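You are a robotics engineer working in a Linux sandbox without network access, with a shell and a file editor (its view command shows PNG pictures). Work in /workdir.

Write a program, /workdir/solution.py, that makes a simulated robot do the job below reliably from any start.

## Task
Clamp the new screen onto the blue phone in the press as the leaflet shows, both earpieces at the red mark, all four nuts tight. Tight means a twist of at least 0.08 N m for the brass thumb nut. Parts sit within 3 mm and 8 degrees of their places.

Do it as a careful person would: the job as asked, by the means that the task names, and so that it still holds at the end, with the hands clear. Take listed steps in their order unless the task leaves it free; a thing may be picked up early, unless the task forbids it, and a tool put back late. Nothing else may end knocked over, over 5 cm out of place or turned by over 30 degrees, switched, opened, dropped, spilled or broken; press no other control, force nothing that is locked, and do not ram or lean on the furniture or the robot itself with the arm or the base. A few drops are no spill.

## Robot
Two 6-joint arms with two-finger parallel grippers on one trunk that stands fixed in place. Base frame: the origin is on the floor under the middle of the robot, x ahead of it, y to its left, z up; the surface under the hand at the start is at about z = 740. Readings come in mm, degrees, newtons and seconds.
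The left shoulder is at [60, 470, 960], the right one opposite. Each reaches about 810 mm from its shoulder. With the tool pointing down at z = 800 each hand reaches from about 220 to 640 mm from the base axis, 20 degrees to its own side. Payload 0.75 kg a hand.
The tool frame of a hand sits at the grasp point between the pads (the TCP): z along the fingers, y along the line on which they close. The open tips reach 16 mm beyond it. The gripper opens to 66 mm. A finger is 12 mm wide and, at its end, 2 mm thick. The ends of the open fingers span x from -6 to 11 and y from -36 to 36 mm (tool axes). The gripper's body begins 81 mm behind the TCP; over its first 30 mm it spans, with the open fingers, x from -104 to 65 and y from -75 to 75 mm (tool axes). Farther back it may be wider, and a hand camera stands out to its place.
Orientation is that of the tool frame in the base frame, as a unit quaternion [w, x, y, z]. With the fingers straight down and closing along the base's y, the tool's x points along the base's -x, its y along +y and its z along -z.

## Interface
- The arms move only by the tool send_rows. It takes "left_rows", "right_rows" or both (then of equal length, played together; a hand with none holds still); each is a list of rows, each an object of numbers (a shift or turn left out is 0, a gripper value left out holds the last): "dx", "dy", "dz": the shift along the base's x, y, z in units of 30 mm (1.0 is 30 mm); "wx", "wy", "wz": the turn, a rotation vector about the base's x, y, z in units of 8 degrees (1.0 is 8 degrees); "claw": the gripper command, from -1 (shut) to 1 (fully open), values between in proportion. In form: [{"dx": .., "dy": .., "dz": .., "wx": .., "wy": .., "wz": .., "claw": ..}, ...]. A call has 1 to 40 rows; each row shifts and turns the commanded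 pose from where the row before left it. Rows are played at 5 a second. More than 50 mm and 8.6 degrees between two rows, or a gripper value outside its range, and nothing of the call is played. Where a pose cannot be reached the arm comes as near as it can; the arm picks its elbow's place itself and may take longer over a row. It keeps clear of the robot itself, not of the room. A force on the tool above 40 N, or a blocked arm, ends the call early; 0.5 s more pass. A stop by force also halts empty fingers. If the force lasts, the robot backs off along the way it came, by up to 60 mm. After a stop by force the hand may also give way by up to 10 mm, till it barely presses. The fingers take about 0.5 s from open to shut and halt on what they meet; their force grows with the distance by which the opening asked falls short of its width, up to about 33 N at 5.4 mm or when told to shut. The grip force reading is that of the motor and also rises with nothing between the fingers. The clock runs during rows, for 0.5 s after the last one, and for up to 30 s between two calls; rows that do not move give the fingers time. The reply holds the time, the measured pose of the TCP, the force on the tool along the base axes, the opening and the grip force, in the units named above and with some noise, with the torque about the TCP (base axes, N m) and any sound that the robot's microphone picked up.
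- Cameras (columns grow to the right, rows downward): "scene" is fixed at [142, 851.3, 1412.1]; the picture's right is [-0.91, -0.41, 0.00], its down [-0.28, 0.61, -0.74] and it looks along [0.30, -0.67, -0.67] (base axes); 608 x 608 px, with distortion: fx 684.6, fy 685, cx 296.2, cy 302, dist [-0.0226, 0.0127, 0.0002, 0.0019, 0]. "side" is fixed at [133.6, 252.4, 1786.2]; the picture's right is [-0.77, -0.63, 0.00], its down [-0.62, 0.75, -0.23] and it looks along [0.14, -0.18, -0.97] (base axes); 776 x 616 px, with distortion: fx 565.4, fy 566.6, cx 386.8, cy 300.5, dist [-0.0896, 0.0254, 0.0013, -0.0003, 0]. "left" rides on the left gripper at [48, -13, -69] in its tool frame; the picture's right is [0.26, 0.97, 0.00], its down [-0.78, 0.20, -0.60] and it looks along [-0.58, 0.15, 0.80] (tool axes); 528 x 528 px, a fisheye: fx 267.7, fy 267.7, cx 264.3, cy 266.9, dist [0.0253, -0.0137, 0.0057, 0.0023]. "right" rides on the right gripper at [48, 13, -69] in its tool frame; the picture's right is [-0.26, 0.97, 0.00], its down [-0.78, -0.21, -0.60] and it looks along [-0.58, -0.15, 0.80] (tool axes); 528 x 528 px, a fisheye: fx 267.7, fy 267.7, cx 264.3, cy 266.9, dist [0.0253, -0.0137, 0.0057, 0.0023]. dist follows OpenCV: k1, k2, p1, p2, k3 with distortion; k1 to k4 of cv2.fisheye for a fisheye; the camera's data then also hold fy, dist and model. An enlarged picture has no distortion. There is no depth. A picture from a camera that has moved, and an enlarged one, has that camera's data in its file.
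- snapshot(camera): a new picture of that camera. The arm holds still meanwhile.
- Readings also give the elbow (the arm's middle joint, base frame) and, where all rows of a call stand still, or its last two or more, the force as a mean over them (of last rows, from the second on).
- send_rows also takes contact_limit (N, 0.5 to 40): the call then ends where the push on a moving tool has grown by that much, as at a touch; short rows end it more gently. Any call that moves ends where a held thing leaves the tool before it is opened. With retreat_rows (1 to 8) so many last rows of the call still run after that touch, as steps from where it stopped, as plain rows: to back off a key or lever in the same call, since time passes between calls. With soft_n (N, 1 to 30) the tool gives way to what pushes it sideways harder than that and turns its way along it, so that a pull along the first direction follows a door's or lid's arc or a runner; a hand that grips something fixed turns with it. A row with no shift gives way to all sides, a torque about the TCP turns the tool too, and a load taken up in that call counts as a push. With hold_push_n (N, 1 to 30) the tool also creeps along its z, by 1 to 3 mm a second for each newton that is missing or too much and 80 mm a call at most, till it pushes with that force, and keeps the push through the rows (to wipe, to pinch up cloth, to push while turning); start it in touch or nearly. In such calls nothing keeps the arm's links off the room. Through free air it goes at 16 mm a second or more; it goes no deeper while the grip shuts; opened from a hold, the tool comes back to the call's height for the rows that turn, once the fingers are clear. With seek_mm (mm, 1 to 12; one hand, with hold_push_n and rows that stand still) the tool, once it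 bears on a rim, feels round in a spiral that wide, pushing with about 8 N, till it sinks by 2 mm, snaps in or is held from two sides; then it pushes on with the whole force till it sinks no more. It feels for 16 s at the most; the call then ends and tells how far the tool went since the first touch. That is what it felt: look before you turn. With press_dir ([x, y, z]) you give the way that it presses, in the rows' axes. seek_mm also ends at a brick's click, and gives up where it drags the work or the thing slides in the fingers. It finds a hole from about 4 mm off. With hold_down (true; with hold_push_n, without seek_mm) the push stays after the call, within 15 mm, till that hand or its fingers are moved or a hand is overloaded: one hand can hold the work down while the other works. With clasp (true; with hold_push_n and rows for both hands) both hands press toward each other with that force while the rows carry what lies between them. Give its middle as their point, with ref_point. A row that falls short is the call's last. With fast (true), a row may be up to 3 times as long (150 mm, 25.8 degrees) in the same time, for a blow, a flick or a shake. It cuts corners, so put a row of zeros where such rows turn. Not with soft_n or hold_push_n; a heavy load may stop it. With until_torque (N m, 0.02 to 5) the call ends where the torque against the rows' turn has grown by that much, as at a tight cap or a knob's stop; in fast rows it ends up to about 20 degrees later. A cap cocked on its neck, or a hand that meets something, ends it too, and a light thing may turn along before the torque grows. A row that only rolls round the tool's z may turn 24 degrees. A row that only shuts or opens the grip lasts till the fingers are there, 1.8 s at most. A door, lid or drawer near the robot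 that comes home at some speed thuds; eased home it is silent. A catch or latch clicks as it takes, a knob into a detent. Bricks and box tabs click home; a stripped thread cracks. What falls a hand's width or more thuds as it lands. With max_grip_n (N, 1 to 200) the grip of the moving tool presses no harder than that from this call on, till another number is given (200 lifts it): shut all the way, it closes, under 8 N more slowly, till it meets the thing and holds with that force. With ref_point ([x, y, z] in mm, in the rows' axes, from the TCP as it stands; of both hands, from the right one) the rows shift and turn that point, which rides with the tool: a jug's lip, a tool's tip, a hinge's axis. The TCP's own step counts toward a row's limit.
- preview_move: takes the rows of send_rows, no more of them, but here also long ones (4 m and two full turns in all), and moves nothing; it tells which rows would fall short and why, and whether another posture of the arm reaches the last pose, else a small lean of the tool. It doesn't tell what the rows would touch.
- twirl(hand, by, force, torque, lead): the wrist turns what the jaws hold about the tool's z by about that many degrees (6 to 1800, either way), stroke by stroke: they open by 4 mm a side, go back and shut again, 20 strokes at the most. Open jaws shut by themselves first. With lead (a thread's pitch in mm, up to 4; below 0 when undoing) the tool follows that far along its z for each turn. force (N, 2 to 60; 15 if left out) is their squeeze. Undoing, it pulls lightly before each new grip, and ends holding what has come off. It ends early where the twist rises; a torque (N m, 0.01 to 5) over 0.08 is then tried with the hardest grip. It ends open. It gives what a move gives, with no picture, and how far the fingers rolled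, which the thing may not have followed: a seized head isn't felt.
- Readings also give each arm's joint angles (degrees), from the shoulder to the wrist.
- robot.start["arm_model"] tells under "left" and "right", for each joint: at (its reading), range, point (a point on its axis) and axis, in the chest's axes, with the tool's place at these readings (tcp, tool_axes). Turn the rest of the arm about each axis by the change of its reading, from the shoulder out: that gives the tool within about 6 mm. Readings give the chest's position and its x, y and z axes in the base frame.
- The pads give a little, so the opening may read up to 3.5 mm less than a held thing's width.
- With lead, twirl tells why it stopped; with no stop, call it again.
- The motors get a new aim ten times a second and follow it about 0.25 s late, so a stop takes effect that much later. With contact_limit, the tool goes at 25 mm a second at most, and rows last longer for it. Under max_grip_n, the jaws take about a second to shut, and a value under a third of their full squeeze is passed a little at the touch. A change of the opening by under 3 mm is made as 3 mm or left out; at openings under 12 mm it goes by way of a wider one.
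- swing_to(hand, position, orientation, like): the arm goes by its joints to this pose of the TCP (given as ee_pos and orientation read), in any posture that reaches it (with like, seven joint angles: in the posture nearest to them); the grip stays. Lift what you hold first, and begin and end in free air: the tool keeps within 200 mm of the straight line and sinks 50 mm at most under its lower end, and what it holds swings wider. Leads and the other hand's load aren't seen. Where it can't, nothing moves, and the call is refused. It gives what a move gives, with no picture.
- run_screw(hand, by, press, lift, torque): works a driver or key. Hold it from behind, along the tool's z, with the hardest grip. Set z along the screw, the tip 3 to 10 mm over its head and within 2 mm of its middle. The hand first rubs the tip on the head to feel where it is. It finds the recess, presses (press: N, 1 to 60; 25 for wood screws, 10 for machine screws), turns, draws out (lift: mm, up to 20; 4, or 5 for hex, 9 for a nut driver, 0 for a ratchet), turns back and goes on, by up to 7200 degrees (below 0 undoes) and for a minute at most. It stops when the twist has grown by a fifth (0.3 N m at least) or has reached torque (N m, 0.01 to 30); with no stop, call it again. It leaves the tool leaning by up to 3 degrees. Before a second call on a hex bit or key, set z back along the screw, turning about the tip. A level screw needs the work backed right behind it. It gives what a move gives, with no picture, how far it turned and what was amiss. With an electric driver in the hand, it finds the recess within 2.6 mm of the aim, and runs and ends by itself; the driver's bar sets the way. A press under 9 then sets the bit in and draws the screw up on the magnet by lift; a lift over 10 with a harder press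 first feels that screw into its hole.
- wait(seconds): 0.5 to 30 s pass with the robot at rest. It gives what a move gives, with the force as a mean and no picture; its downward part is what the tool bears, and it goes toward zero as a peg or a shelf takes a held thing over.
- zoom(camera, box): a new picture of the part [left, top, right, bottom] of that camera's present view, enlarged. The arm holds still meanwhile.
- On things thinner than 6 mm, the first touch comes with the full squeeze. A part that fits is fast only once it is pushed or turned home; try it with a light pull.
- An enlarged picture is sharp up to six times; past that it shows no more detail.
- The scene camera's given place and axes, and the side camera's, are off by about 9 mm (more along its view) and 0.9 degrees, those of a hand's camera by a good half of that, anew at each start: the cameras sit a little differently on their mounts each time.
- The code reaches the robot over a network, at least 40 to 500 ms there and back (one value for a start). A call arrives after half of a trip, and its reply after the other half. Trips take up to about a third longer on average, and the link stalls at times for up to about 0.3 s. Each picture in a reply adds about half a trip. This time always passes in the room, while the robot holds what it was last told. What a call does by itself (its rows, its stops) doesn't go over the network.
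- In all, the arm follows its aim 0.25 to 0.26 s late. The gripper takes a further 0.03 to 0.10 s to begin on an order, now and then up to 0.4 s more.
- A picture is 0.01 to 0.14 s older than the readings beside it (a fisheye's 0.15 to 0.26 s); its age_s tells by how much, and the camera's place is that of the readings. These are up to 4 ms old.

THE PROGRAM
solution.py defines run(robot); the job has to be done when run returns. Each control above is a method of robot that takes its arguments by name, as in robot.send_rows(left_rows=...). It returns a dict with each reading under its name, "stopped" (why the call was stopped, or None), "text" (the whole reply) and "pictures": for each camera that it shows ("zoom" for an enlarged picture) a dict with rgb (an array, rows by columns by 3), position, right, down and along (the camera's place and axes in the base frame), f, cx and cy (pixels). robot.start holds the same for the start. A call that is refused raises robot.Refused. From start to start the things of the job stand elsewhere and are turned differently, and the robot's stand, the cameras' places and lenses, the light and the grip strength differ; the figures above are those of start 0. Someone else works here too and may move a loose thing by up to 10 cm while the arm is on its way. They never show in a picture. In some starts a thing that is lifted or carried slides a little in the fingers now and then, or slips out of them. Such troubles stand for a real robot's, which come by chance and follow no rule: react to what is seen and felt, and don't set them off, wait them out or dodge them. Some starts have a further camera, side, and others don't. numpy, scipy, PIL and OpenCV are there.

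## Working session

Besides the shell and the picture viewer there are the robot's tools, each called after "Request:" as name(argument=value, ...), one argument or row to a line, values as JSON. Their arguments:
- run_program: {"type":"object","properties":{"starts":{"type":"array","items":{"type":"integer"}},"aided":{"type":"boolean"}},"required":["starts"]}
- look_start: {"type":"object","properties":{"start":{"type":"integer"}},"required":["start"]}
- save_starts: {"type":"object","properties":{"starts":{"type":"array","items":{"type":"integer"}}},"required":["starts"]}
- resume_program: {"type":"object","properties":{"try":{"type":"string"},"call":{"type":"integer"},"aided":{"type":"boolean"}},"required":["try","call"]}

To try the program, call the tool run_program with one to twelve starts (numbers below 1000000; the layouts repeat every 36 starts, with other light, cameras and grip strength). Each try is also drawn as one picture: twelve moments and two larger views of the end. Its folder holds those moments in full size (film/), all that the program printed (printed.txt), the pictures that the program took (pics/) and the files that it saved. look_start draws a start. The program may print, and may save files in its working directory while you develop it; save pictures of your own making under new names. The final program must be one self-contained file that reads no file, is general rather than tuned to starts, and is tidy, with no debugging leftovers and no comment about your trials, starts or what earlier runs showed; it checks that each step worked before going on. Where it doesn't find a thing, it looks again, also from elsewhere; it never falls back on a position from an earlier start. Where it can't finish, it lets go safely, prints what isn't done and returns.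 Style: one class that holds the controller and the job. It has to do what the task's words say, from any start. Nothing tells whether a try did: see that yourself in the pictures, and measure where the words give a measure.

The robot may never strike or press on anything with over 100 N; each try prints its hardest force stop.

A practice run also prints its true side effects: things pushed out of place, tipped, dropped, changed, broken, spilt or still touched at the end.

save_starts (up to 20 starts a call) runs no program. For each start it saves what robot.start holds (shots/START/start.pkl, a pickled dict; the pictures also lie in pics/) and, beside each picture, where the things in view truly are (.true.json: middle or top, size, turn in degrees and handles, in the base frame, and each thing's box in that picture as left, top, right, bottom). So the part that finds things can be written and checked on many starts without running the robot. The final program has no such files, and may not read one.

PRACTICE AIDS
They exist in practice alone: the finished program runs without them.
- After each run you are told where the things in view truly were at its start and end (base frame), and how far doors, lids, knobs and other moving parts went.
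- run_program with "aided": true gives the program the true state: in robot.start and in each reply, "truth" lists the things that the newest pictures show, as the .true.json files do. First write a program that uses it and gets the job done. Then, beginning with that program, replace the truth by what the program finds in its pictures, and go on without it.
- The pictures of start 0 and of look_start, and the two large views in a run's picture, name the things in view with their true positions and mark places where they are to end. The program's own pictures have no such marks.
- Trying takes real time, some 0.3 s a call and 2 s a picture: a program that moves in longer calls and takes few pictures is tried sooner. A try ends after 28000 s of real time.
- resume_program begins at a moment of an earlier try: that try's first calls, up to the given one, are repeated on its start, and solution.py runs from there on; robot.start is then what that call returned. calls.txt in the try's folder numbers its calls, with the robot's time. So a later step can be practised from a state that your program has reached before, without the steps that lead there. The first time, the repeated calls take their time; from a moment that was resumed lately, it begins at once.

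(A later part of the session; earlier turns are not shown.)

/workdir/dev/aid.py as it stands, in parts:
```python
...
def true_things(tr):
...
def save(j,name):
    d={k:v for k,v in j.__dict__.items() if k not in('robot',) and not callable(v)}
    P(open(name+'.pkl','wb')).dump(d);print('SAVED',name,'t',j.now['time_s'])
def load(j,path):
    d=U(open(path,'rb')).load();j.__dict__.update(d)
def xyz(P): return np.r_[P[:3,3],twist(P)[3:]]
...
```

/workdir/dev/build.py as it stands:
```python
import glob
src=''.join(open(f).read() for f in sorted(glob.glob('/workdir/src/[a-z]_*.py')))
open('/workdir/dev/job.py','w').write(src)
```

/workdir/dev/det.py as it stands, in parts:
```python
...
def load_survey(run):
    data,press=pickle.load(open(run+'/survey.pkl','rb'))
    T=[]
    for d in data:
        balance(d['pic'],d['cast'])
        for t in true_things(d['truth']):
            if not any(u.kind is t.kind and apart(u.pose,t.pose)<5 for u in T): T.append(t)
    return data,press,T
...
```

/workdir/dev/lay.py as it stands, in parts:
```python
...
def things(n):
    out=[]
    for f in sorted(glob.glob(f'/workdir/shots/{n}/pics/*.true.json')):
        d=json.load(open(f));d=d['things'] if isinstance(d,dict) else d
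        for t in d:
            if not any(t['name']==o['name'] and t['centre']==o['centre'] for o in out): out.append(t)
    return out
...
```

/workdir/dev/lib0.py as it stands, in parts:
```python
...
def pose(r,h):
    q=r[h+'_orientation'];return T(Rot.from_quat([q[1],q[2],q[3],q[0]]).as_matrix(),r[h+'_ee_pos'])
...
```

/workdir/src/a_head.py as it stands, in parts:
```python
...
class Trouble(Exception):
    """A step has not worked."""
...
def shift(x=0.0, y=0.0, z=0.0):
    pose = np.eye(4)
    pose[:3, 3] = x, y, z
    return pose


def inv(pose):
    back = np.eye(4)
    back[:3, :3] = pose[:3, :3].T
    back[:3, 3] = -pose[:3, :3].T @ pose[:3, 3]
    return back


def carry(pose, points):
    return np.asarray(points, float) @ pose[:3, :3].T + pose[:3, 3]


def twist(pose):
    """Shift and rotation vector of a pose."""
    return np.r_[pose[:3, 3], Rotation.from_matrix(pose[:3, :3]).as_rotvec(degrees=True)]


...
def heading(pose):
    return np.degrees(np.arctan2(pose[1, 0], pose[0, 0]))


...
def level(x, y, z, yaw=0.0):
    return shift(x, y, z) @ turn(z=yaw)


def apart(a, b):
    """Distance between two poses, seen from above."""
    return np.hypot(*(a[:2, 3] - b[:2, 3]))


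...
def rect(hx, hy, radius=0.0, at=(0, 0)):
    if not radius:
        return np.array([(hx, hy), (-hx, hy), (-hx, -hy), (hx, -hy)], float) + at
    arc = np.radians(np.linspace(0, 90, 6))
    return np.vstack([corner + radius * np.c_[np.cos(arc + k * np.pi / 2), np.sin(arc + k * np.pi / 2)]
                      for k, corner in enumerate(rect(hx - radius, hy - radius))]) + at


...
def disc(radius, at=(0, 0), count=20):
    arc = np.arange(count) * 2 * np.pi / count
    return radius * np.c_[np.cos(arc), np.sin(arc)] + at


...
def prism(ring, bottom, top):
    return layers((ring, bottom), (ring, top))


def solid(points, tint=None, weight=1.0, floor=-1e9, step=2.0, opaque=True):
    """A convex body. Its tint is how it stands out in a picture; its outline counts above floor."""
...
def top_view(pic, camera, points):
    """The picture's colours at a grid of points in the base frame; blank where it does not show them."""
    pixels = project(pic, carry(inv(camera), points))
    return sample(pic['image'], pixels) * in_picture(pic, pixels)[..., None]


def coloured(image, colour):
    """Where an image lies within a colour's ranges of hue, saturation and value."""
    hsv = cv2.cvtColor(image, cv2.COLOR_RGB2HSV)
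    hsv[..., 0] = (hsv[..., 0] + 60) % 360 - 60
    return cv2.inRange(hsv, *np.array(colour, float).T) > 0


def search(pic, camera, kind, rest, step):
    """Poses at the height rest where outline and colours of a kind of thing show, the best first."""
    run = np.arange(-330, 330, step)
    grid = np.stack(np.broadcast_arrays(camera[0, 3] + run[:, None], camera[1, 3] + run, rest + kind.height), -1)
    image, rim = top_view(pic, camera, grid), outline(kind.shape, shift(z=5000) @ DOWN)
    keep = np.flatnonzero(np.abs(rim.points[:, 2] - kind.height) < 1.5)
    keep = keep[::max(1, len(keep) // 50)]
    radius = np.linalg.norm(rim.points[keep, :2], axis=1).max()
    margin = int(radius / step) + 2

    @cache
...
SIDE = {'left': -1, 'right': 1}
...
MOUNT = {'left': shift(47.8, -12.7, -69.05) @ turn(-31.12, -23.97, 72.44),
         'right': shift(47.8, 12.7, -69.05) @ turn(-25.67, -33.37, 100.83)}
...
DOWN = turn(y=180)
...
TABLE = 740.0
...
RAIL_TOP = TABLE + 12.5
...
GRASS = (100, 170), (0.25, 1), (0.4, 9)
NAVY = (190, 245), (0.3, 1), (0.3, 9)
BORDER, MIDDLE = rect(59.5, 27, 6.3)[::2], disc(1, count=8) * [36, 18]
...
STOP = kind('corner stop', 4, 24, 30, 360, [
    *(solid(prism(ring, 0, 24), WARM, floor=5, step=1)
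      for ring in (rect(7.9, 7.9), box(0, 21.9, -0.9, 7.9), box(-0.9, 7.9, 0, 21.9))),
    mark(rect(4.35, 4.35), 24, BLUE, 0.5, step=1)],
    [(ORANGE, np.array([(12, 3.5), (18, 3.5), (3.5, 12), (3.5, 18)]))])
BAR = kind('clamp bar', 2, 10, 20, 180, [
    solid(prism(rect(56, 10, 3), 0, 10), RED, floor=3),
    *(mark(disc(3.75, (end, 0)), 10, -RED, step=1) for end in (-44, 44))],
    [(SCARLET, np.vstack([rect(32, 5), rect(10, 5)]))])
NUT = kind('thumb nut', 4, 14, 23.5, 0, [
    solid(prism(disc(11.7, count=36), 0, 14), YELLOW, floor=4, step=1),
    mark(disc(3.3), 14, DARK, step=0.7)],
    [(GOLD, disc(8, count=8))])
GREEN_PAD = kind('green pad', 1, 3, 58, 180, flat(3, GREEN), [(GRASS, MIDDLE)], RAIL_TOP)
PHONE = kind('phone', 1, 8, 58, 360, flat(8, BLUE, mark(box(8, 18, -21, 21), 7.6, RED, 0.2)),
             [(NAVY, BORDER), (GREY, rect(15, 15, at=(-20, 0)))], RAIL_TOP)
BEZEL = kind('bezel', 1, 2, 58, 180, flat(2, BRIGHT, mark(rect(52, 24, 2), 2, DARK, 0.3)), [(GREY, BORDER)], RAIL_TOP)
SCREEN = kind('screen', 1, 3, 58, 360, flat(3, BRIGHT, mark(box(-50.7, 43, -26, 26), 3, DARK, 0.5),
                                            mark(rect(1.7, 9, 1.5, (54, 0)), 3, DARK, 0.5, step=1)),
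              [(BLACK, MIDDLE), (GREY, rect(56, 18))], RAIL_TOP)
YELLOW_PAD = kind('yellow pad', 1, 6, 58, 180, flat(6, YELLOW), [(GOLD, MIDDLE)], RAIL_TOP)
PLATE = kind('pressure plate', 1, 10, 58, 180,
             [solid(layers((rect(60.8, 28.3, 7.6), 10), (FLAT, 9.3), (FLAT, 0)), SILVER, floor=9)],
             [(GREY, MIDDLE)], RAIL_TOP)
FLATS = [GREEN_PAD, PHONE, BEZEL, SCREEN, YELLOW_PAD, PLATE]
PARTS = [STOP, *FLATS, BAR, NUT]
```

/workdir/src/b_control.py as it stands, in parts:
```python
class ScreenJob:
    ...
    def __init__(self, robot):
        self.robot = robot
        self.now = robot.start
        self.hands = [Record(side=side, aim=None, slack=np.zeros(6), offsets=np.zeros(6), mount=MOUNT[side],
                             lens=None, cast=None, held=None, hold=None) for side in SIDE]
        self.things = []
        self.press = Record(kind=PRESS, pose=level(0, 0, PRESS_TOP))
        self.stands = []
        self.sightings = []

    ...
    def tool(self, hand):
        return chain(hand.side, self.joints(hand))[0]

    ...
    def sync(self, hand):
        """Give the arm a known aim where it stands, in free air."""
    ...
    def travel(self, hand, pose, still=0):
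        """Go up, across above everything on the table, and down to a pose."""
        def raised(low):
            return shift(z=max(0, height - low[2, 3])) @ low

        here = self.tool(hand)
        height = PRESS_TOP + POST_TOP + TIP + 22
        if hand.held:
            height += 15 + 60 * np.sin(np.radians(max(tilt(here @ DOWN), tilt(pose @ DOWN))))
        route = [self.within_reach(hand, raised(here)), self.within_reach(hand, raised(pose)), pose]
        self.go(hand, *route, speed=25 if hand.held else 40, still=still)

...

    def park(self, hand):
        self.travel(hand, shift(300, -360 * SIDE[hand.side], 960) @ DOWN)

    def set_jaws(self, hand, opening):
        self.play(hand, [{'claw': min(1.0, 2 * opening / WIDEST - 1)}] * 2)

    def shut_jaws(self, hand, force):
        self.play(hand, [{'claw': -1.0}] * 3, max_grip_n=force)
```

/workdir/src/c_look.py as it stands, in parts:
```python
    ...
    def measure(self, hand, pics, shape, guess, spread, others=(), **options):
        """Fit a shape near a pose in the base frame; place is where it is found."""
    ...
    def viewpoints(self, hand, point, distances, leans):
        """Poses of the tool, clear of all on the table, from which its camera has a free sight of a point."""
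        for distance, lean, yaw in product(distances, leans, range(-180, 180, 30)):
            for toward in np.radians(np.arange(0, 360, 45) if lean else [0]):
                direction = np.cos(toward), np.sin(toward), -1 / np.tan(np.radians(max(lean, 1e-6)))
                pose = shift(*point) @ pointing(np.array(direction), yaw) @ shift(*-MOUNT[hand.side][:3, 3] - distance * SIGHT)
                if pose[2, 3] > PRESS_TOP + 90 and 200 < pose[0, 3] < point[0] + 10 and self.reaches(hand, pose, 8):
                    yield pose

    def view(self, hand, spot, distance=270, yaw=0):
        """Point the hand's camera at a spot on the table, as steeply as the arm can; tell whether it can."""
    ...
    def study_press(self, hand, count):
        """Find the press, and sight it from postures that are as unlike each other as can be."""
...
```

View /tmp/a.png

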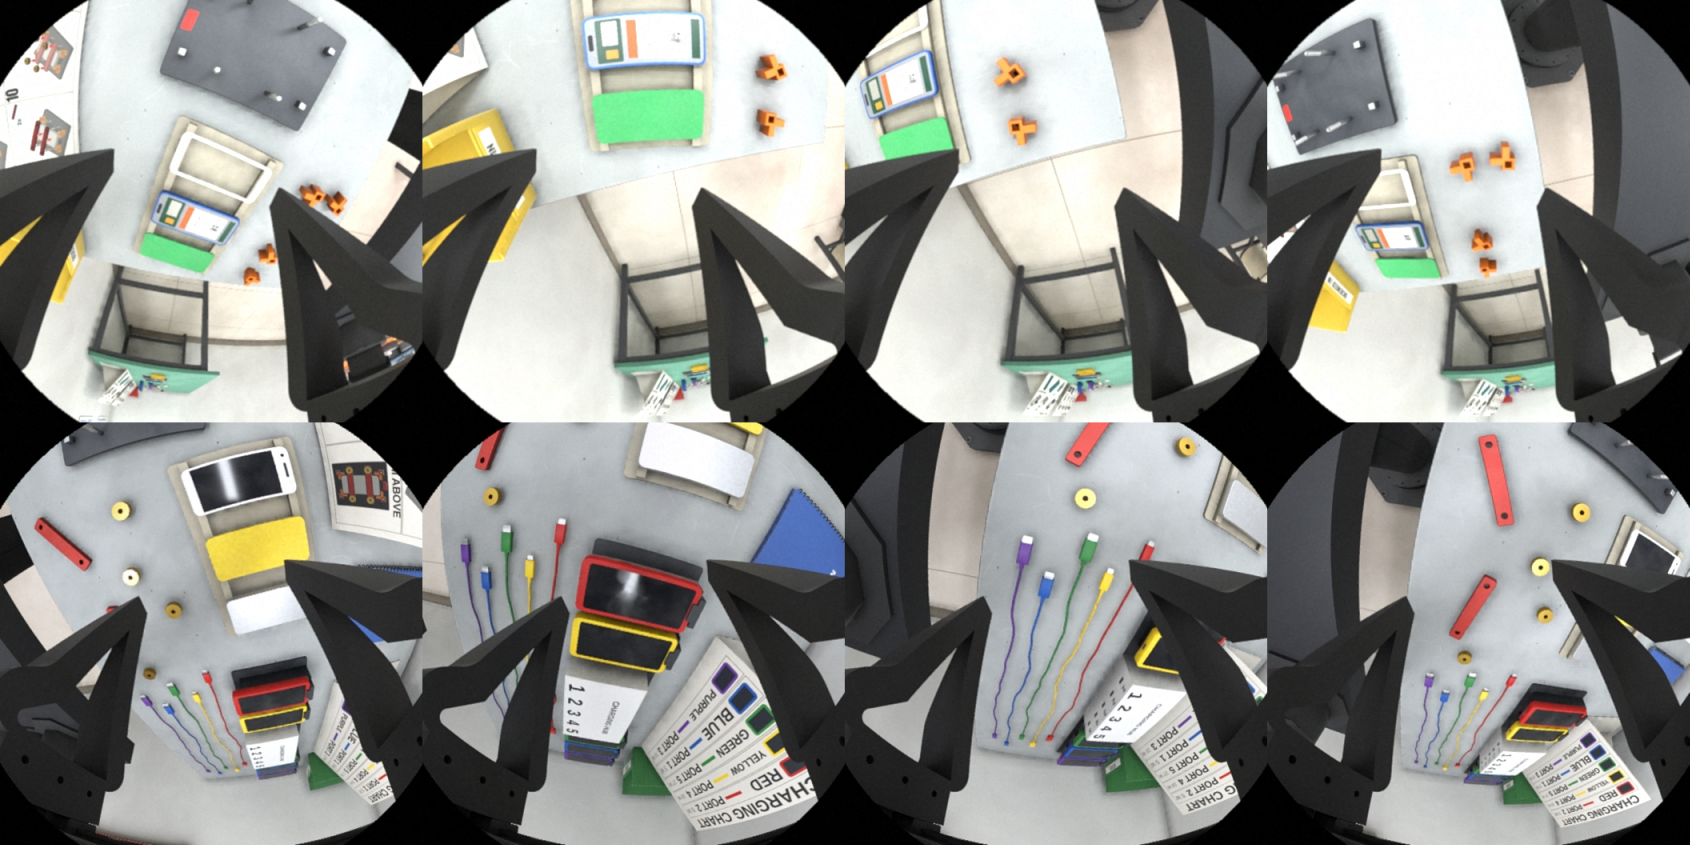

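```bash
cd /workdir && python3 - <<'E'
import sys,json;sys.path.insert(0,'/workdir/dev')
from det import *
for s in (4,):
    names={}
    for c in ('scene','side','left','right'):
        try: tr=json.load(open(f'shots/{s}/pics/000_{c}.true.json'))
        except: continue
        for t in (tr['things'] if isinstance(tr,dict) else tr): names[(t['name'],tuple(t['centre']))]=t
    for k,t in sorted(names.items()): print(k,t.get('size'),t.get('foot_top_z'),t.get('yaw'))
for run in ('019_start1','019_start4'):
    data,press,T=load_survey('/workdir/runs/'+run)
    ph=[t for t in T if t.kind is PHONE][0]
    for n,d in enumerate(data[:4]):
        C=d['camera'];s=fit([d['pic']],PHONE.shape,inv(C)@ph.pose,[6,6,2,.5,.5,4],spans=(8,5,3,2,1.2,.8,.6))
        if s.share<.7: continue
        for inset in (1,1.5,2,3):
            pts=carry(C@s.pose,np.c_[rect(61.5-inset,29-inset,8.3-inset)[::2],np.full(12,8)])
            hsv=cv2.cvtColor(top_view(d['pic'],C,pts[None]),cv2.COLOR_RGB2HSV)[0]
            print(run,n,inset,np.percentile(hsv,[10,50,90],axis=0).T.ravel())
        pts=carry(C@s.pose,np.c_[PHONE.patches[1][1],np.full(4,8)])
        print('  batt',cv2.cvtColor(top_view(d['pic'],C,pts[None]),cv2.COLOR_RGB2HSV)[0].ravel())
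E
```

```text
('brass thumb nut', (404.0, -176.0, 747.0)) [24.0, 24.0, 14.0] [740.0, 754.0] -125.0
('brass thumb nut', (426.0, -90.0, 747.0)) [24.0, 24.0, 14.0] [740.0, 754.0] -166.0
('brass thumb nut', (442.0, -243.0, 747.0)) [24.0, 24.0, 14.0] [740.0, 754.0] -1.0
('green rubber pad', (509.0, 376.0, 754.0)) [58.0, 123.0, 3.0] [753.0, 756.0] -102.0
('new phone screen', (570.0, -97.0, 754.0)) [58.0, 123.0, 3.0] [753.0, 756.0] -87.0
('open blue phone', (491.0, 292.0, 757.0)) [58.0, 123.0, 8.0] [753.0, 760.0] -102.0
('orange corner stop', (288.0, 212.0, 752.0)) [30.0, 30.0, 24.0] [740.0, 764.0] 75.0
('orange corner stop', (338.0, 215.0, 752.0)) [30.0, 30.0, 24.0] [740.0, 764.0] 177.0
('orange corner stop', (354.0, 343.0, 752.0)) [30.0, 30.0, 24.0] [740.0, 764.0] 107.0
('orange corner stop', (358.0, 413.0, 752.0)) [30.0, 30.0, 24.0] [740.0, 764.0] -101.0
('pressure plate', (580.0, -268.0, 758.0)) [58.0, 123.0, 10.0] [753.0, 763.0] -87.0
('red clamp bar', (318.0, -91.0, 745.0)) [112.0, 20.0, 10.0] [740.0, 750.0] 118.0
('red clamp bar', (336.0, -267.0, 745.0)) [112.0, 20.0, 10.0] [740.0, 750.0] -104.0
('screen press', (472.0, 53.0, 772.0)) [136.0, 176.0, 65.0] [740.0, 805.0] -99.0
('white screen bezel', (474.0, 208.0, 754.0)) [58.0, 123.0, 2.0] [753.0, 755.0] -102.0
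('yellow rubber pad', (575.0, -182.0, 756.0)) [58.0, 123.0, 6.0] [753.0, 759.0] -87.0
019_start1 0 1 [ 26.93 220.45 229.34   0.04   0.08   0.41   0.28   0.73   0.97]
019_start1 0 1.5 [ 23.51 220.71 226.96   0.04   0.11   0.41   0.28   0.72   1.  ]
019_start1 0 2 [ 20.95 221.12 225.67   0.04   0.13   0.38   0.28   0.72   1.04]
019_start1 0 3 [ 14.9  221.89 224.79   0.04   0.17   0.32   0.28   0.72   1.11]
  batt [ 14.41   0.04   1.26   2.09   0.03   1.38 358.2    0.04   1.38  12.1    0.04   1.16]
019_start1 1 1 [219.93 221.15 222.36   0.32   0.36   0.42   0.78   0.87   1.03]
019_start1 1 1.5 [219.87 220.85 222.09   0.38   0.4    0.44   0.8    0.9    1.06]
019_start1 1 2 [219.98 220.92 222.1    0.39   0.41   0.43   0.83   0.93   1.1 ]
019_start1 1 3 [221.03 222.35 223.59   0.25   0.29   0.31   0.9    1.     1.14]
  batt [334.17   0.03   1.12 299.98   0.03   1.24 300.47   0.03   1.24 330.36   0.03   1.17]
019_start1 2 1 [220.32 222.79 225.55   0.12   0.24   0.49   0.8    0.84   0.91]
019_start1 2 1.5 [220.72 222.67 225.36   0.14   0.31   0.44   0.79   0.87   0.88]
019_start1 2 2 [221.31 222.64 225.24   0.16   0.3    0.38   0.8    0.86   0.91]
019_start1 2 3 [222.34 223.12 225.19   0.19   0.22   0.28   0.8    0.86   0.97]
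  batt [350.86   0.03   1.19 306.34   0.03   1.34 314.57   0.03   1.34 346.15   0.03   1.26]
019_start4 0 1 [222.   227.46 239.47   0.06   0.16   0.42   0.73   0.84   0.89]
019_start4 0 1.5 [222.4  226.14 233.22   0.09   0.2    0.36   0.75   0.84   0.9 ]
019_start4 0 2 [222.52 225.45 229.66   0.13   0.23   0.37   0.77   0.85   0.92]
019_start4 0 3 [223.51 225.35 227.97   0.16   0.21   0.28   0.82   0.86   0.96]
  batt [350.53   0.03   1.1    0.61   0.03   1.1  351.9    0.03   1.09 351.6    0.03   1.1 ]
019_start4 1 1 [212.16 216.65 220.29   0.19   0.27   0.39   0.92   0.94   0.97]
019_start4 1 1.5 [210.39 215.48 219.86   0.23   0.33   0.37   0.95   0.96   0.97]
019_start4 1 2 [208.58 214.31 219.59   0.25   0.32   0.36   0.97   0.98   1.  ]
019_start4 1 3 [204.73 212.76 219.31   0.15   0.21   0.25   1.     1.01   1.03]
  batt [351.55   0.03   1.06 350.59   0.03   1.06 353.41   0.03   1.06 352.77   0.03   1.06]
019_start4 2 1 [  0.   221.89 223.27   0.     0.26   0.4    0.     0.91   0.97]
019_start4 2 1.5 [  0.   222.5  222.93   0.     0.28   0.36   0.     0.92   1.  ]
019_start4 2 2 [  0.   222.54 223.71   0.     0.24   0.32   0.     0.93   1.03]
019_start4 2 3 [  0.   222.63 224.37   0.     0.17   0.23   0.     0.94   1.03]
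  batt [350.36   0.03   1.08   0.42   0.03   1.08 350.57   0.03   1.08 349.73   0.03   1.08]
019_start4 3 1 [222.53 223.58 240.52   0.05   0.15   0.28   0.77   0.86   0.94]
019_start4 3 1.5 [222.26 223.44 232.79   0.08   0.17   0.26   0.78   0.87   0.93]
019_start4 3 2 [221.66 223.54 228.87   0.09   0.16   0.22   0.79   0.87   0.92]
019_start4 3 3 [217.14 223.89 227.03   0.1    0.14   0.19   0.79   0.86   0.9 ]
  batt [344.71   0.03   1.09 354.03   0.03   1.1  352.97   0.03   1.1  351.14   0.03   1.1 ]
```

```bash
cd /workdir && cat dev/lay.py | head -40; python3 dev/lay.py 2>&1 | head -60; python3 - <<'E'
import cv2,numpy as np
a=[cv2.resize(cv2.imread(f'shots/{s}/pics/000_scene.png'),None,fx=1.4,fy=1.4,interpolation=cv2.INTER_CUBIC) for s in (4,13)]
cv2.imwrite('/tmp/b.png',np.hstack(a))
E
```

```text
import json,glob,numpy as np,cv2,sys
def things(n):
    out=[]
    for f in sorted(glob.glob(f'/workdir/shots/{n}/pics/*.true.json')):
        d=json.load(open(f));d=d['things'] if isinstance(d,dict) else d
        for t in d:
            if not any(t['name']==o['name'] and t['centre']==o['centre'] for o in out): out.append(t)
    return out
if __name__=='__main__':
    ims=[]
    for n in range(18):
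        im=np.full((330,480,3),255,np.uint8);f=lambda p:(int(240-p[1]*0.42),int(330-(p[0]-0)*0.42))
        for s in(470,-470): cv2.circle(im,f((60,s)),int(595*.42),(200,200,200),1)
        for t in things(n):
            c={'screen press':(0,0,0),'orange':(0,140,255),'green':(0,180,0),'open blue':(255,0,0),'white':(150,150,150),'new':(80,80,80),'yellow':(0,220,220),'pressure':(150,100,100),'red':(0,0,255),'brass':(0,120,150)}
            col=[v for k,v in c.items() if t['name'].startswith(k)];col=col[0] if col else (255,0,255)
            a=np.radians(t['yaw']);R=np.array([[np.cos(a),-np.sin(a)],[np.sin(a),np.cos(a)]]);h=np.array(t['size'][:2])/2
            P=np.array([f(t['centre'][:2]+R@(h*k)) for k in[(1,1),(1,-1),(-1,-1),(-1,1)]]);cv2.polylines(im,[P],True,col,1,cv2.LINE_AA)
            if t['name'][:3] in('scr','ope','new'): cv2.circle(im,f(t['centre'][:2]+R@(h*(0,.8))),3,col,-1)
        cv2.putText(im,str(n),(5,20),0,.7,(0,0,0),2);cv2.drawMarker(im,f((380,0)),(255,0,255),0,8);ims.append(im)
    cv2.imwrite('/tmp/a.png',np.vstack([np.hstack(ims[i:i+4]+[np.full_like(im,255)]*(4-len(ims[i:i+4]))) for i in range(0,18,4)]))
```

View /tmp/b.png

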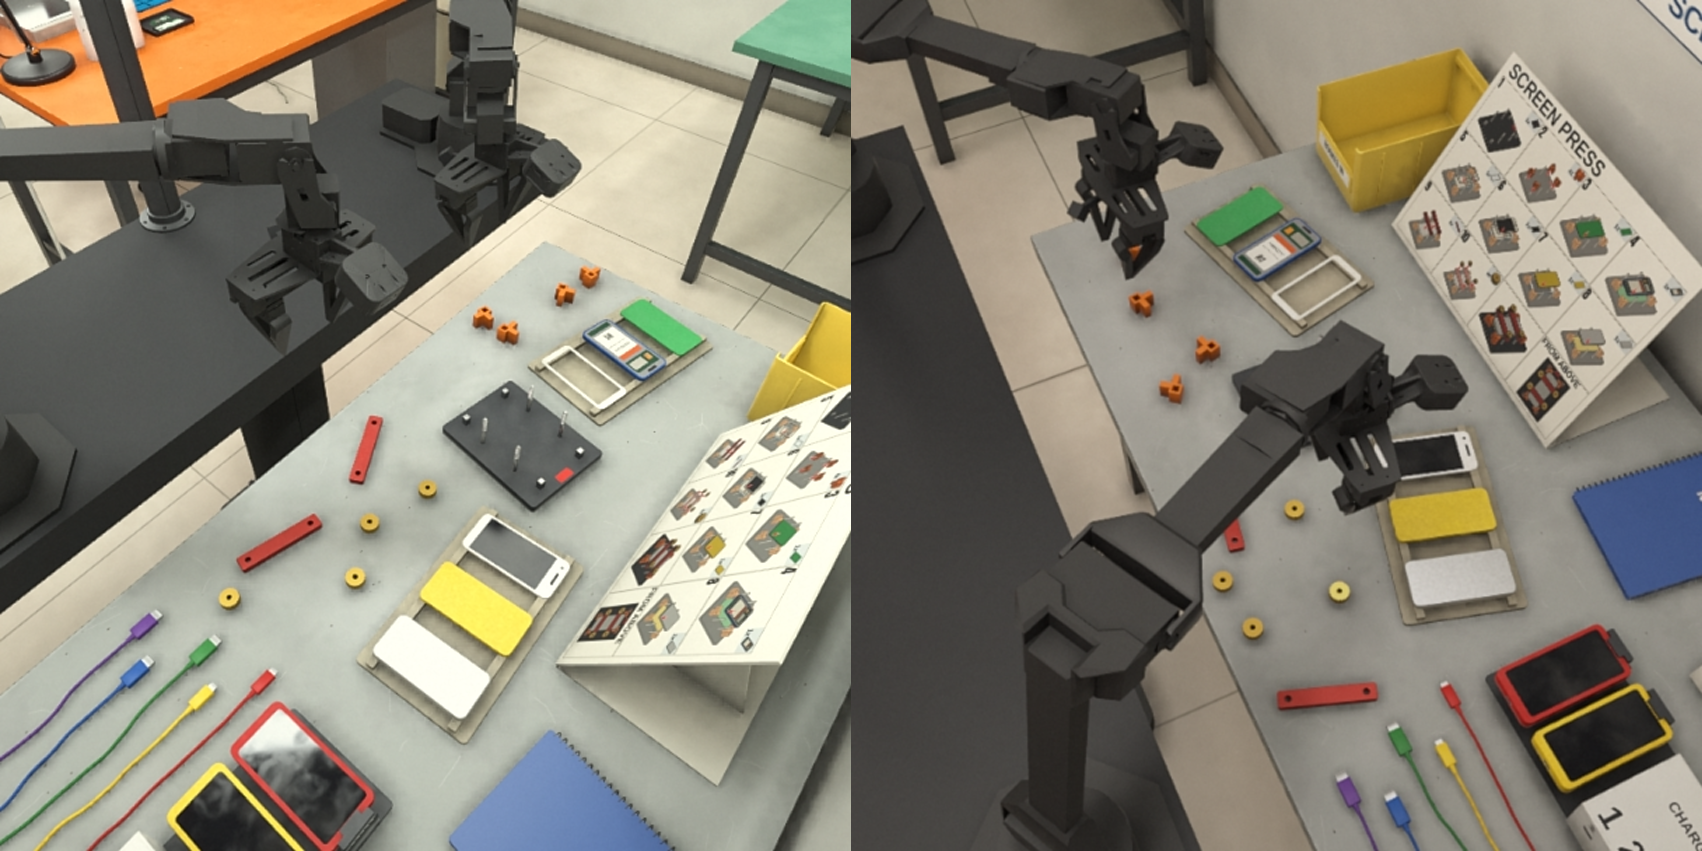

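```bash
cd /workdir && python3 - <<'E'
s=open('src/a_head.py').read()
s=s.replace("NAVY = (190, 245), (0.3, 1), (0.3, 9)","NAVY = (195, 240), (0.12, 1), (0.3, 9)\nBARE = (-60, 300), (0, 0.07), (0.55, 1.35)")
s=s.replace("np.arange(-330, 330, step)","np.arange(-290, 290, step)")
s=s.replace("PARTS = [STOP, *FLATS, BAR, NUT]\n","""PARTS = [STOP, BAR, NUT, GREEN_PAD, YELLOW_PAD, PHONE, SCREEN, BEZEL, PLATE]
TRAY = kind('tray', 6, 0, 0, 180, [solid(prism(rect(80, 42), -12.5, -8)),
                                   *(solid(prism(rect(8, 42, at=(x, 0)), -8, 0)) for x in (-52, 52))], [], RAIL_TOP)
CELL = 5.0
GRID = np.stack(np.broadcast_arrays(np.arange(0, 800, CELL)[:, None], np.arange(-600, 600, CELL), TABLE), -1)


def footprint(kind, pose, margin=0.0):
    \"\"\"The cells of the table's grid that a thing covers, with a margin round it.\"\"\"
    points = carry(pose, np.vstack([body.points for body in kind.shape]))[:, None, :2] + disc(margin, count=8)
    cells = (points.reshape(-1, 2) - GRID[0, 0, :2])[:, ::-1] / CELL
    return cv2.fillConvexPoly(np.zeros(GRID.shape[:2], np.uint8), cv2.convexHull(np.int32(16 * cells)), 1, shift=4) > 0
""")
open('src/a_head.py','w').write(s)
s=open('src/c_look.py').read()
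s=s.replace("point[0] + 10 and","point[0] + 30 and")
open('src/c_look.py','w').write(s)
s=open('src/b_control.py').read()
s=s.replace("        self.things = []\n","        self.things = []\n        self.trays = []\n        self.bare = np.zeros(GRID.shape[:2], bool)\n")
s=s.replace('''    def park(self, hand):
        self.travel(hand, shift(300, -360 * SIDE[hand.side], 960) @ DOWN)
''','''    def park(self, hand):
        home = shift(280, -400 * SIDE[hand.side], 960) @ DOWN
        if apart(self.tool(hand), home) > 30:
            self.travel(hand, home)

    def call_on(self, hand):
        """Get the other hand out of the way."""
        self.park(self.hands[hand is self.hands[0]])
''')
s=s.replace('''        """Go up, across above everything on the table, and down to a pose."""
''','''        """Go up, across above everything on the table, and down to a pose."""
''')
open('src/b_control.py','w').write(s)
open('src/d_find.py','w').write('''    # ------------------------------------------------------------------ finding

    def missing(self):
        return [kind for kind in PARTS if sum(thing.kind is kind for thing in self.things) < kind.count]

    def scan(self, spot, yaw):
        """Look at a spot; note where the table is bare, and return what may be the missing parts."""
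        hand = self.hands[int(spot[1] < 0)]
        self.call_on(hand)
        if not self.view(hand, spot, yaw=yaw):
            return []
        pic, camera, found = self.look(hand), self.camera(hand), []
        near = np.linalg.norm(GRID - camera[:3, 3], axis=2) < 400
        self.bare |= near & coloured(top_view(pic, camera, GRID), BARE)
        for kind in self.missing():
            for rest in {kind.rest, TABLE if self.trays else kind.rest}:
                for score, guess in search(pic, camera, kind, rest, 2 if kind in FLATS else 1.5):
                    seen = self.measure(hand, [pic], kind.shape, guess, [3, 3, 1.5, 0.5, 0.5, 4])
                    found.append(Record(kind=kind, pose=level(*seen.place[:2, 3], rest, heading(seen.place)),
                                        merit=score * seen.share, seated=False))
        return found

    def find_parts(self, last_seen=None):
        """Look for the missing parts, first where one was last seen, then all round the press."""
        x, y, _ = self.stands[0][:3, 3]
        around = [(max(270, x + dx), y + dy) for dx, dy in
                  ((-150, 110), (-150, 310), (50, 310), (50, 110), (50, -110), (50, -310), (-150, -310), (-150, -110))]
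        rounds = [] if last_seen is None else [([last_seen[:2, 3]], yaw) for yaw in (0, 80, -80)]
        found = []
        for spots, yaw in rounds + [(sorted(around, key=lambda spot: spot[1] < 0), yaw) for yaw in (0, 60, -60)]:
            found += [thing for spot in spots for thing in self.scan(spot, yaw)]
            for thing in sorted(found, key=lambda thing: (PARTS.index(thing.kind), -thing.merit)):
                taken = any(apart(thing.pose, other.pose) < 0.4 * (thing.kind.width + other.kind.width)
                            for other in self.things)
                if thing.merit > 0.5 and not taken and thing.kind in self.missing()[:1]:
                    self.things.append(thing)
            if not self.missing():
                self.trays = self.trays or [Record(kind=TRAY, pose=thing.pose) for thing in self.things
                                            if thing.kind in FLATS]
                return
        raise Trouble(f'a {self.missing()[0].name} is not to be found')

''')
E
cat > solution.py <<'E'
import sys; sys.path.insert(0,'/workdir/dev')
from aid import *
class S(Dev):
    data=[];pool=[]
    def scan(s,spot,yaw):
        f=super().scan(spot,yaw);h=s.hands[int(spot[1]<0)]
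        s.data.append(dict(side=h.side,pic={k:v for k,v in s.last.items() if k!='image'},camera=s.camera(h),cast=h.cast,truth=s.robot.start['truth']));s.pool+=f
        return f
    def look(s,h):
        s.last=super().look(h);return s.last
def run(robot):
    j=S(robot);L,R=j.hands;truth=robot.start['truth']
    for h in j.hands: j.sync(h)
    for h in (R,L):
        j.call_on(h);j.study_press(h,6)
    print(j.now['time_s'],[(h.offsets,twist(inv(MOUNT[h.side])@h.mount)) for h in j.hands],xyz(j.press.pose),len(j.sightings))
    try: j.find_parts()
    except Trouble as e: print('TROUBLE',e)
    T=true_things(truth);del j.last
    print(len(j.data),'views;',' '.join(f'{t.kind.name[:6]}:{t.merit:.2f}/{min([apart(t.pose,u.pose) for u in T if u.kind is t.kind]+[999]):.0f}' for t in j.things))
    pickle.dump((j.data,j.press.pose),open('survey.pkl','wb'));save(j,'cal')
E
python3 dev/build.py && python3 -c "import sys; sys.path.insert(0,'dev'); import aid" && echo ok
```

```text
ok
```

Request:
run_program(
  starts=[0,2,3],
  aided=true,
)

```text
start 0: the program ran to its end; ended at 134 s after 49 calls; force stops 0; side effects: none; picture: runs/020_start0/film.png
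truly, at the start (base frame, mm): screen press middle [367.0, 159.0, 772.0], turned -83.0 degrees; orange corner stop middle [312.0, 404.0, 752.0], turned 45.0 degrees; orange corner stop middle [301.0, 509.0, 752.0], turned 17.0 degrees; orange corner stop middle [296.0, 338.0, 752.0], turned 31.0 degrees; orange corner stop middle [315.0, 285.0, 752.0], turned 89.0 degrees; green rubber pad middle [468.0, 497.0, 754.0], turned -89.0 degrees; open blue phone middle [469.0, 411.0, 757.0], turned -89.0 degrees; white screen bezel middle [471.0, 325.0, 754.0], turned -89.0 degrees; new phone screen middle [503.0, -24.0, 754.0], turned -82.0 degrees; yellow rubber pad middle [515.0, -109.0, 756.0], turned -82.0 degrees; pressure plate middle [528.0, -194.0, 758.0], turned -82.0 degrees; red clamp bar middle [248.0, -30.0, 745.0], turned -110.0 degrees; red clamp bar middle [295.0, -220.0, 745.0], turned -108.0 degrees; brass thumb nut middle [315.0, -2.0, 747.0], turned -62.0 degrees; brass thumb nut middle [366.0, -5.0, 747.0], turned -130.0 degrees; brass thumb nut middle [347.0, -64.0, 747.0], turned 68.0 degrees
truly, at the end (base frame, mm): screen press middle [367.0, 159.0, 772.0], turned -83.0 degrees; orange corner stop middle [312.0, 404.0, 752.0], turned 45.0 degrees; orange corner stop middle [301.0, 509.0, 752.0], turned 17.0 degrees; orange corner stop middle [296.0, 338.0, 752.0], turned 31.0 degrees; orange corner stop middle [315.0, 285.0, 752.0], turned 89.0 degrees; green rubber pad middle [468.0, 497.0, 754.0], turned -89.0 degrees; open blue phone middle [469.0, 411.0, 757.0], turned -89.0 degrees; white screen bezel middle [471.0, 325.0, 754.0], turned -89.0 degrees; new phone screen middle [503.0, -24.0, 754.0], turned -82.0 degrees; yellow rubber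 pad middle [515.0, -109.0, 756.0], turned -82.0 degrees; pressure plate middle [528.0, -194.0, 758.0], turned -82.0 degrees; red clamp bar middle [248.0, -30.0, 745.0], turned -110.0 degrees; red clamp bar middle [295.0, -220.0, 745.0], turned -108.0 degrees; brass thumb nut middle [315.0, -2.0, 747.0], turned -62.0 degrees; brass thumb nut middle [366.0, -5.0, 747.0], turned -130.0 degrees; brass thumb nut middle [347.0, -64.0, 747.0], turned 68.0 degrees
93.4 [(array([-0.12,  0.34, -0.36,  0.41, -0.5 , -2.32]), array([ 1.17,  6.46,  0.63,  0.24, -0.04,  0.03])), (array([-0.8 ,  0.15, -0.16,  1.58,  0.23, -0.11]), array([ 1.52, -5.12, -0.68,  0.47, -0.11, -0.11]))] [369.79 158.39 753.7    0.     0.     6.61] 14
8 views; corner:0.94/3 corner:0.93/2 corner:0.92/3 corner:0.91/3 clamp :1.00/3 clamp :0.99/1 thumb :1.00/93 thumb :0.99/1 thumb :0.99/1 thumb :0.99/3 green :1.00/2 yellow:0.83/2 phone:0.88/2 screen:0.83/3 bezel:0.94/1 pressu:0.79/1
SAVED cal t 134.1

start 2: the program ran to its end; ended at 150 s after 53 calls; force stops 0; side effects: none; picture: runs/020_start2/film.png
truly, at the start (base frame, mm): screen press middle [486.0, 38.0, 772.0], turned -92.0 degrees; orange corner stop middle [322.0, -53.0, 752.0], turned 27.0 degrees; orange corner stop middle [386.0, 181.0, 752.0], turned 11.0 degrees; orange corner stop middle [351.0, 241.0, 752.0], turned 79.0 degrees; orange corner stop middle [366.0, 306.0, 752.0], turned -51.0 degrees; green rubber pad middle [551.0, 375.0, 754.0], turned -105.0 degrees; open blue phone middle [530.0, 292.0, 757.0], turned -105.0 degrees; white screen bezel middle [508.0, 208.0, 754.0], turned -105.0 degrees; new phone screen middle [550.0, -100.0, 754.0], turned -97.0 degrees; yellow rubber pad middle [540.0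, -185.0, 756.0], turned -97.0 degrees; pressure plate middle [530.0, -271.0, 758.0], turned -97.0 degrees; red clamp bar middle [359.0, -351.0, 745.0], turned -4.0 degrees; red clamp bar middle [293.0, -146.0, 745.0], turned -121.0 degrees; brass thumb nut middle [287.0, 56.0, 747.0], turned 98.0 degrees; brass thumb nut middle [394.0, -100.0, 747.0], turned -104.0 degrees; brass thumb nut middle [406.0, -213.0, 747.0], turned -85.0 degrees
truly, at the end (base frame, mm): screen press middle [486.0, 38.0, 772.0], turned -92.0 degrees; orange corner stop middle [322.0, -53.0, 752.0], turned 27.0 degrees; orange corner stop middle [386.0, 181.0, 752.0], turned 11.0 degrees; orange corner stop middle [351.0, 241.0, 752.0], turned 79.0 degrees; orange corner stop middle [366.0, 306.0, 752.0], turned -51.0 degrees; green rubber pad middle [551.0, 375.0, 754.0], turned -105.0 degrees; open blue phone middle [530.0, 292.0, 757.0], turned -105.0 degrees; white screen bezel middle [508.0, 208.0, 754.0], turned -105.0 degrees; new phone screen middle [550.0, -100.0, 754.0], turned -97.0 degrees; yellow rubber pad middle [540.0, -185.0, 756.0], turned -97.0 degrees; pressure plate middle [530.0, -271.0, 758.0], turned -97.0 degrees; red clamp bar middle [359.0, -351.0, 745.0], turned -4.0 degrees; red clamp bar middle [293.0, -146.0, 745.0], turned -121.0 degrees; brass thumb nut middle [287.0, 56.0, 747.0], turned 98.0 degrees; brass thumb nut middle [394.0, -100.0, 747.0], turned -104.0 degrees; brass thumb nut middle [406.0, -213.0, 747.0], turned -85.0 degrees
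105.2 [(array([ 0.44,  0.33, -0.65,  0.01, -1.34, -3.69]), array([ 5.41,  3.08, -3.08, -0.66, -0.59, -0.39])), (array([ 0.69,  0.35, -0.32, -3.3 , -0.63,  2.92]), array([ 4.54, -0.56,  4.09,  0.13, -0.15, -0.08]))] [490.64  33.03 753.7    0.     0.    -1.84] 14
8 views; corner:0.88/6 corner:0.76/7 corner:0.75/8 corner:0.71/7 clamp :0.99/5 clamp :0.97/6 thumb :1.00/7 thumb :1.00/92 thumb :0.99/6 thumb :0.99/6 green :1.00/9 yellow:1.00/7 phone:0.96/8 screen:0.99/6 bezel:0.89/7 pressu:0.99/6
SAVED cal t 149.5

start 3: the program ran to its end; ended at 197 s after 76 calls; force stops 0; side effects: none; picture: runs/020_start3/film.png
truly, at the start (base frame, mm): screen press middle [559.0, 93.0, 772.0], turned -97.0 degrees; orange corner stop middle [440.0, 408.0, 752.0], turned -8.0 degrees; orange corner stop middle [403.0, 34.0, 752.0], turned 164.0 degrees; orange corner stop middle [388.0, 469.0, 752.0], turned -123.0 degrees; orange corner stop middle [399.0, 100.0, 752.0], turned 45.0 degrees; green rubber pad middle [634.0, 429.0, 754.0], turned -102.0 degrees; open blue phone middle [616.0, 345.0, 757.0], turned -102.0 degrees; white screen bezel middle [597.0, 261.0, 754.0], turned -102.0 degrees; new phone screen middle [564.0, -44.0, 754.0], turned -90.0 degrees; yellow rubber pad middle [564.0, -130.0, 756.0], turned -90.0 degrees; pressure plate middle [564.0, -216.0, 758.0], turned -90.0 degrees; red clamp bar middle [370.0, 218.0, 745.0], turned -72.0 degrees; red clamp bar middle [557.0, -294.0, 745.0], turned 170.0 degrees; brass thumb nut middle [405.0, -42.0, 747.0], turned 112.0 degrees; brass thumb nut middle [322.0, -46.0, 747.0], turned 97.0 degrees; brass thumb nut middle [430.0, -98.0, 747.0], turned -57.0 degrees
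truly, at the end (base frame, mm): screen press middle [559.0, 93.0, 772.0], turned -97.0 degrees; orange corner stop middle [440.0, 408.0, 752.0], turned -8.0 degrees; orange corner stop middle [403.0, 34.0, 752.0], turned 164.0 degrees; orange corner stop middle [388.0, 469.0, 752.0], turned -123.0 degrees; orange corner stop middle [399.0, 100.0, 752.0], turned 45.0 degrees; green rubber pad middle [634.0, 429.0, 754.0], turned -102.0 degrees; open blue phone middle [616.0, 345.0, 757.0], turned -102.0 degrees; white screen bezel middle [597.0, 261.0, 754.0], turned -102.0 degrees; new phone screen middle [564.0, -44.0, 754.0], turned -90.0 degrees; yellow rubber pad middle [564.0, -130.0, 756.0], turned -90.0 degrees; pressure plate middle [564.0, -216.0, 758.0], turned -90.0 degrees; red clamp bar middle [370.0, 218.0, 745.0], turned -72.0 degrees; red clamp bar middle [557.0, -294.0, 745.0], turned 170.0 degrees; brass thumb nut middle [405.0, -42.0, 747.0], turned 112.0 degrees; brass thumb nut middle [322.0, -46.0, 747.0], turned 97.0 degrees; brass thumb nut middle [430.0, -98.0, 747.0], turned -57.0 degrees
109.0 [(array([ 1.31,  0.31, -0.45, -2.83, -1.84,  1.21]), array([ 2.25, -2.93,  3.95, -0.1 ,  0.21,  0.08])), (array([ 0.37,  0.41, -0.82, -1.93, -0.36,  1.98]), array([ 0.28,  1.67,  5.61, -0.13,  0.05,  0.1 ]))] [564.91  90.25 753.7    0.     0.    -7.61] 14
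16 views; corner:0.95/6 corner:0.90/8 corner:0.87/8 corner:0.79/6 clamp :0.99/6 clamp :0.99/6 thumb :1.00/7 thumb :1.00/6 thumb :0.99/123 thumb :0.91/7 green :1.00/8 yellow:1.00/6 phone:0.96/8 screen:0.97/6 bezel:0.99/8 pressu:0.99/6
SAVED cal t 197.1
```

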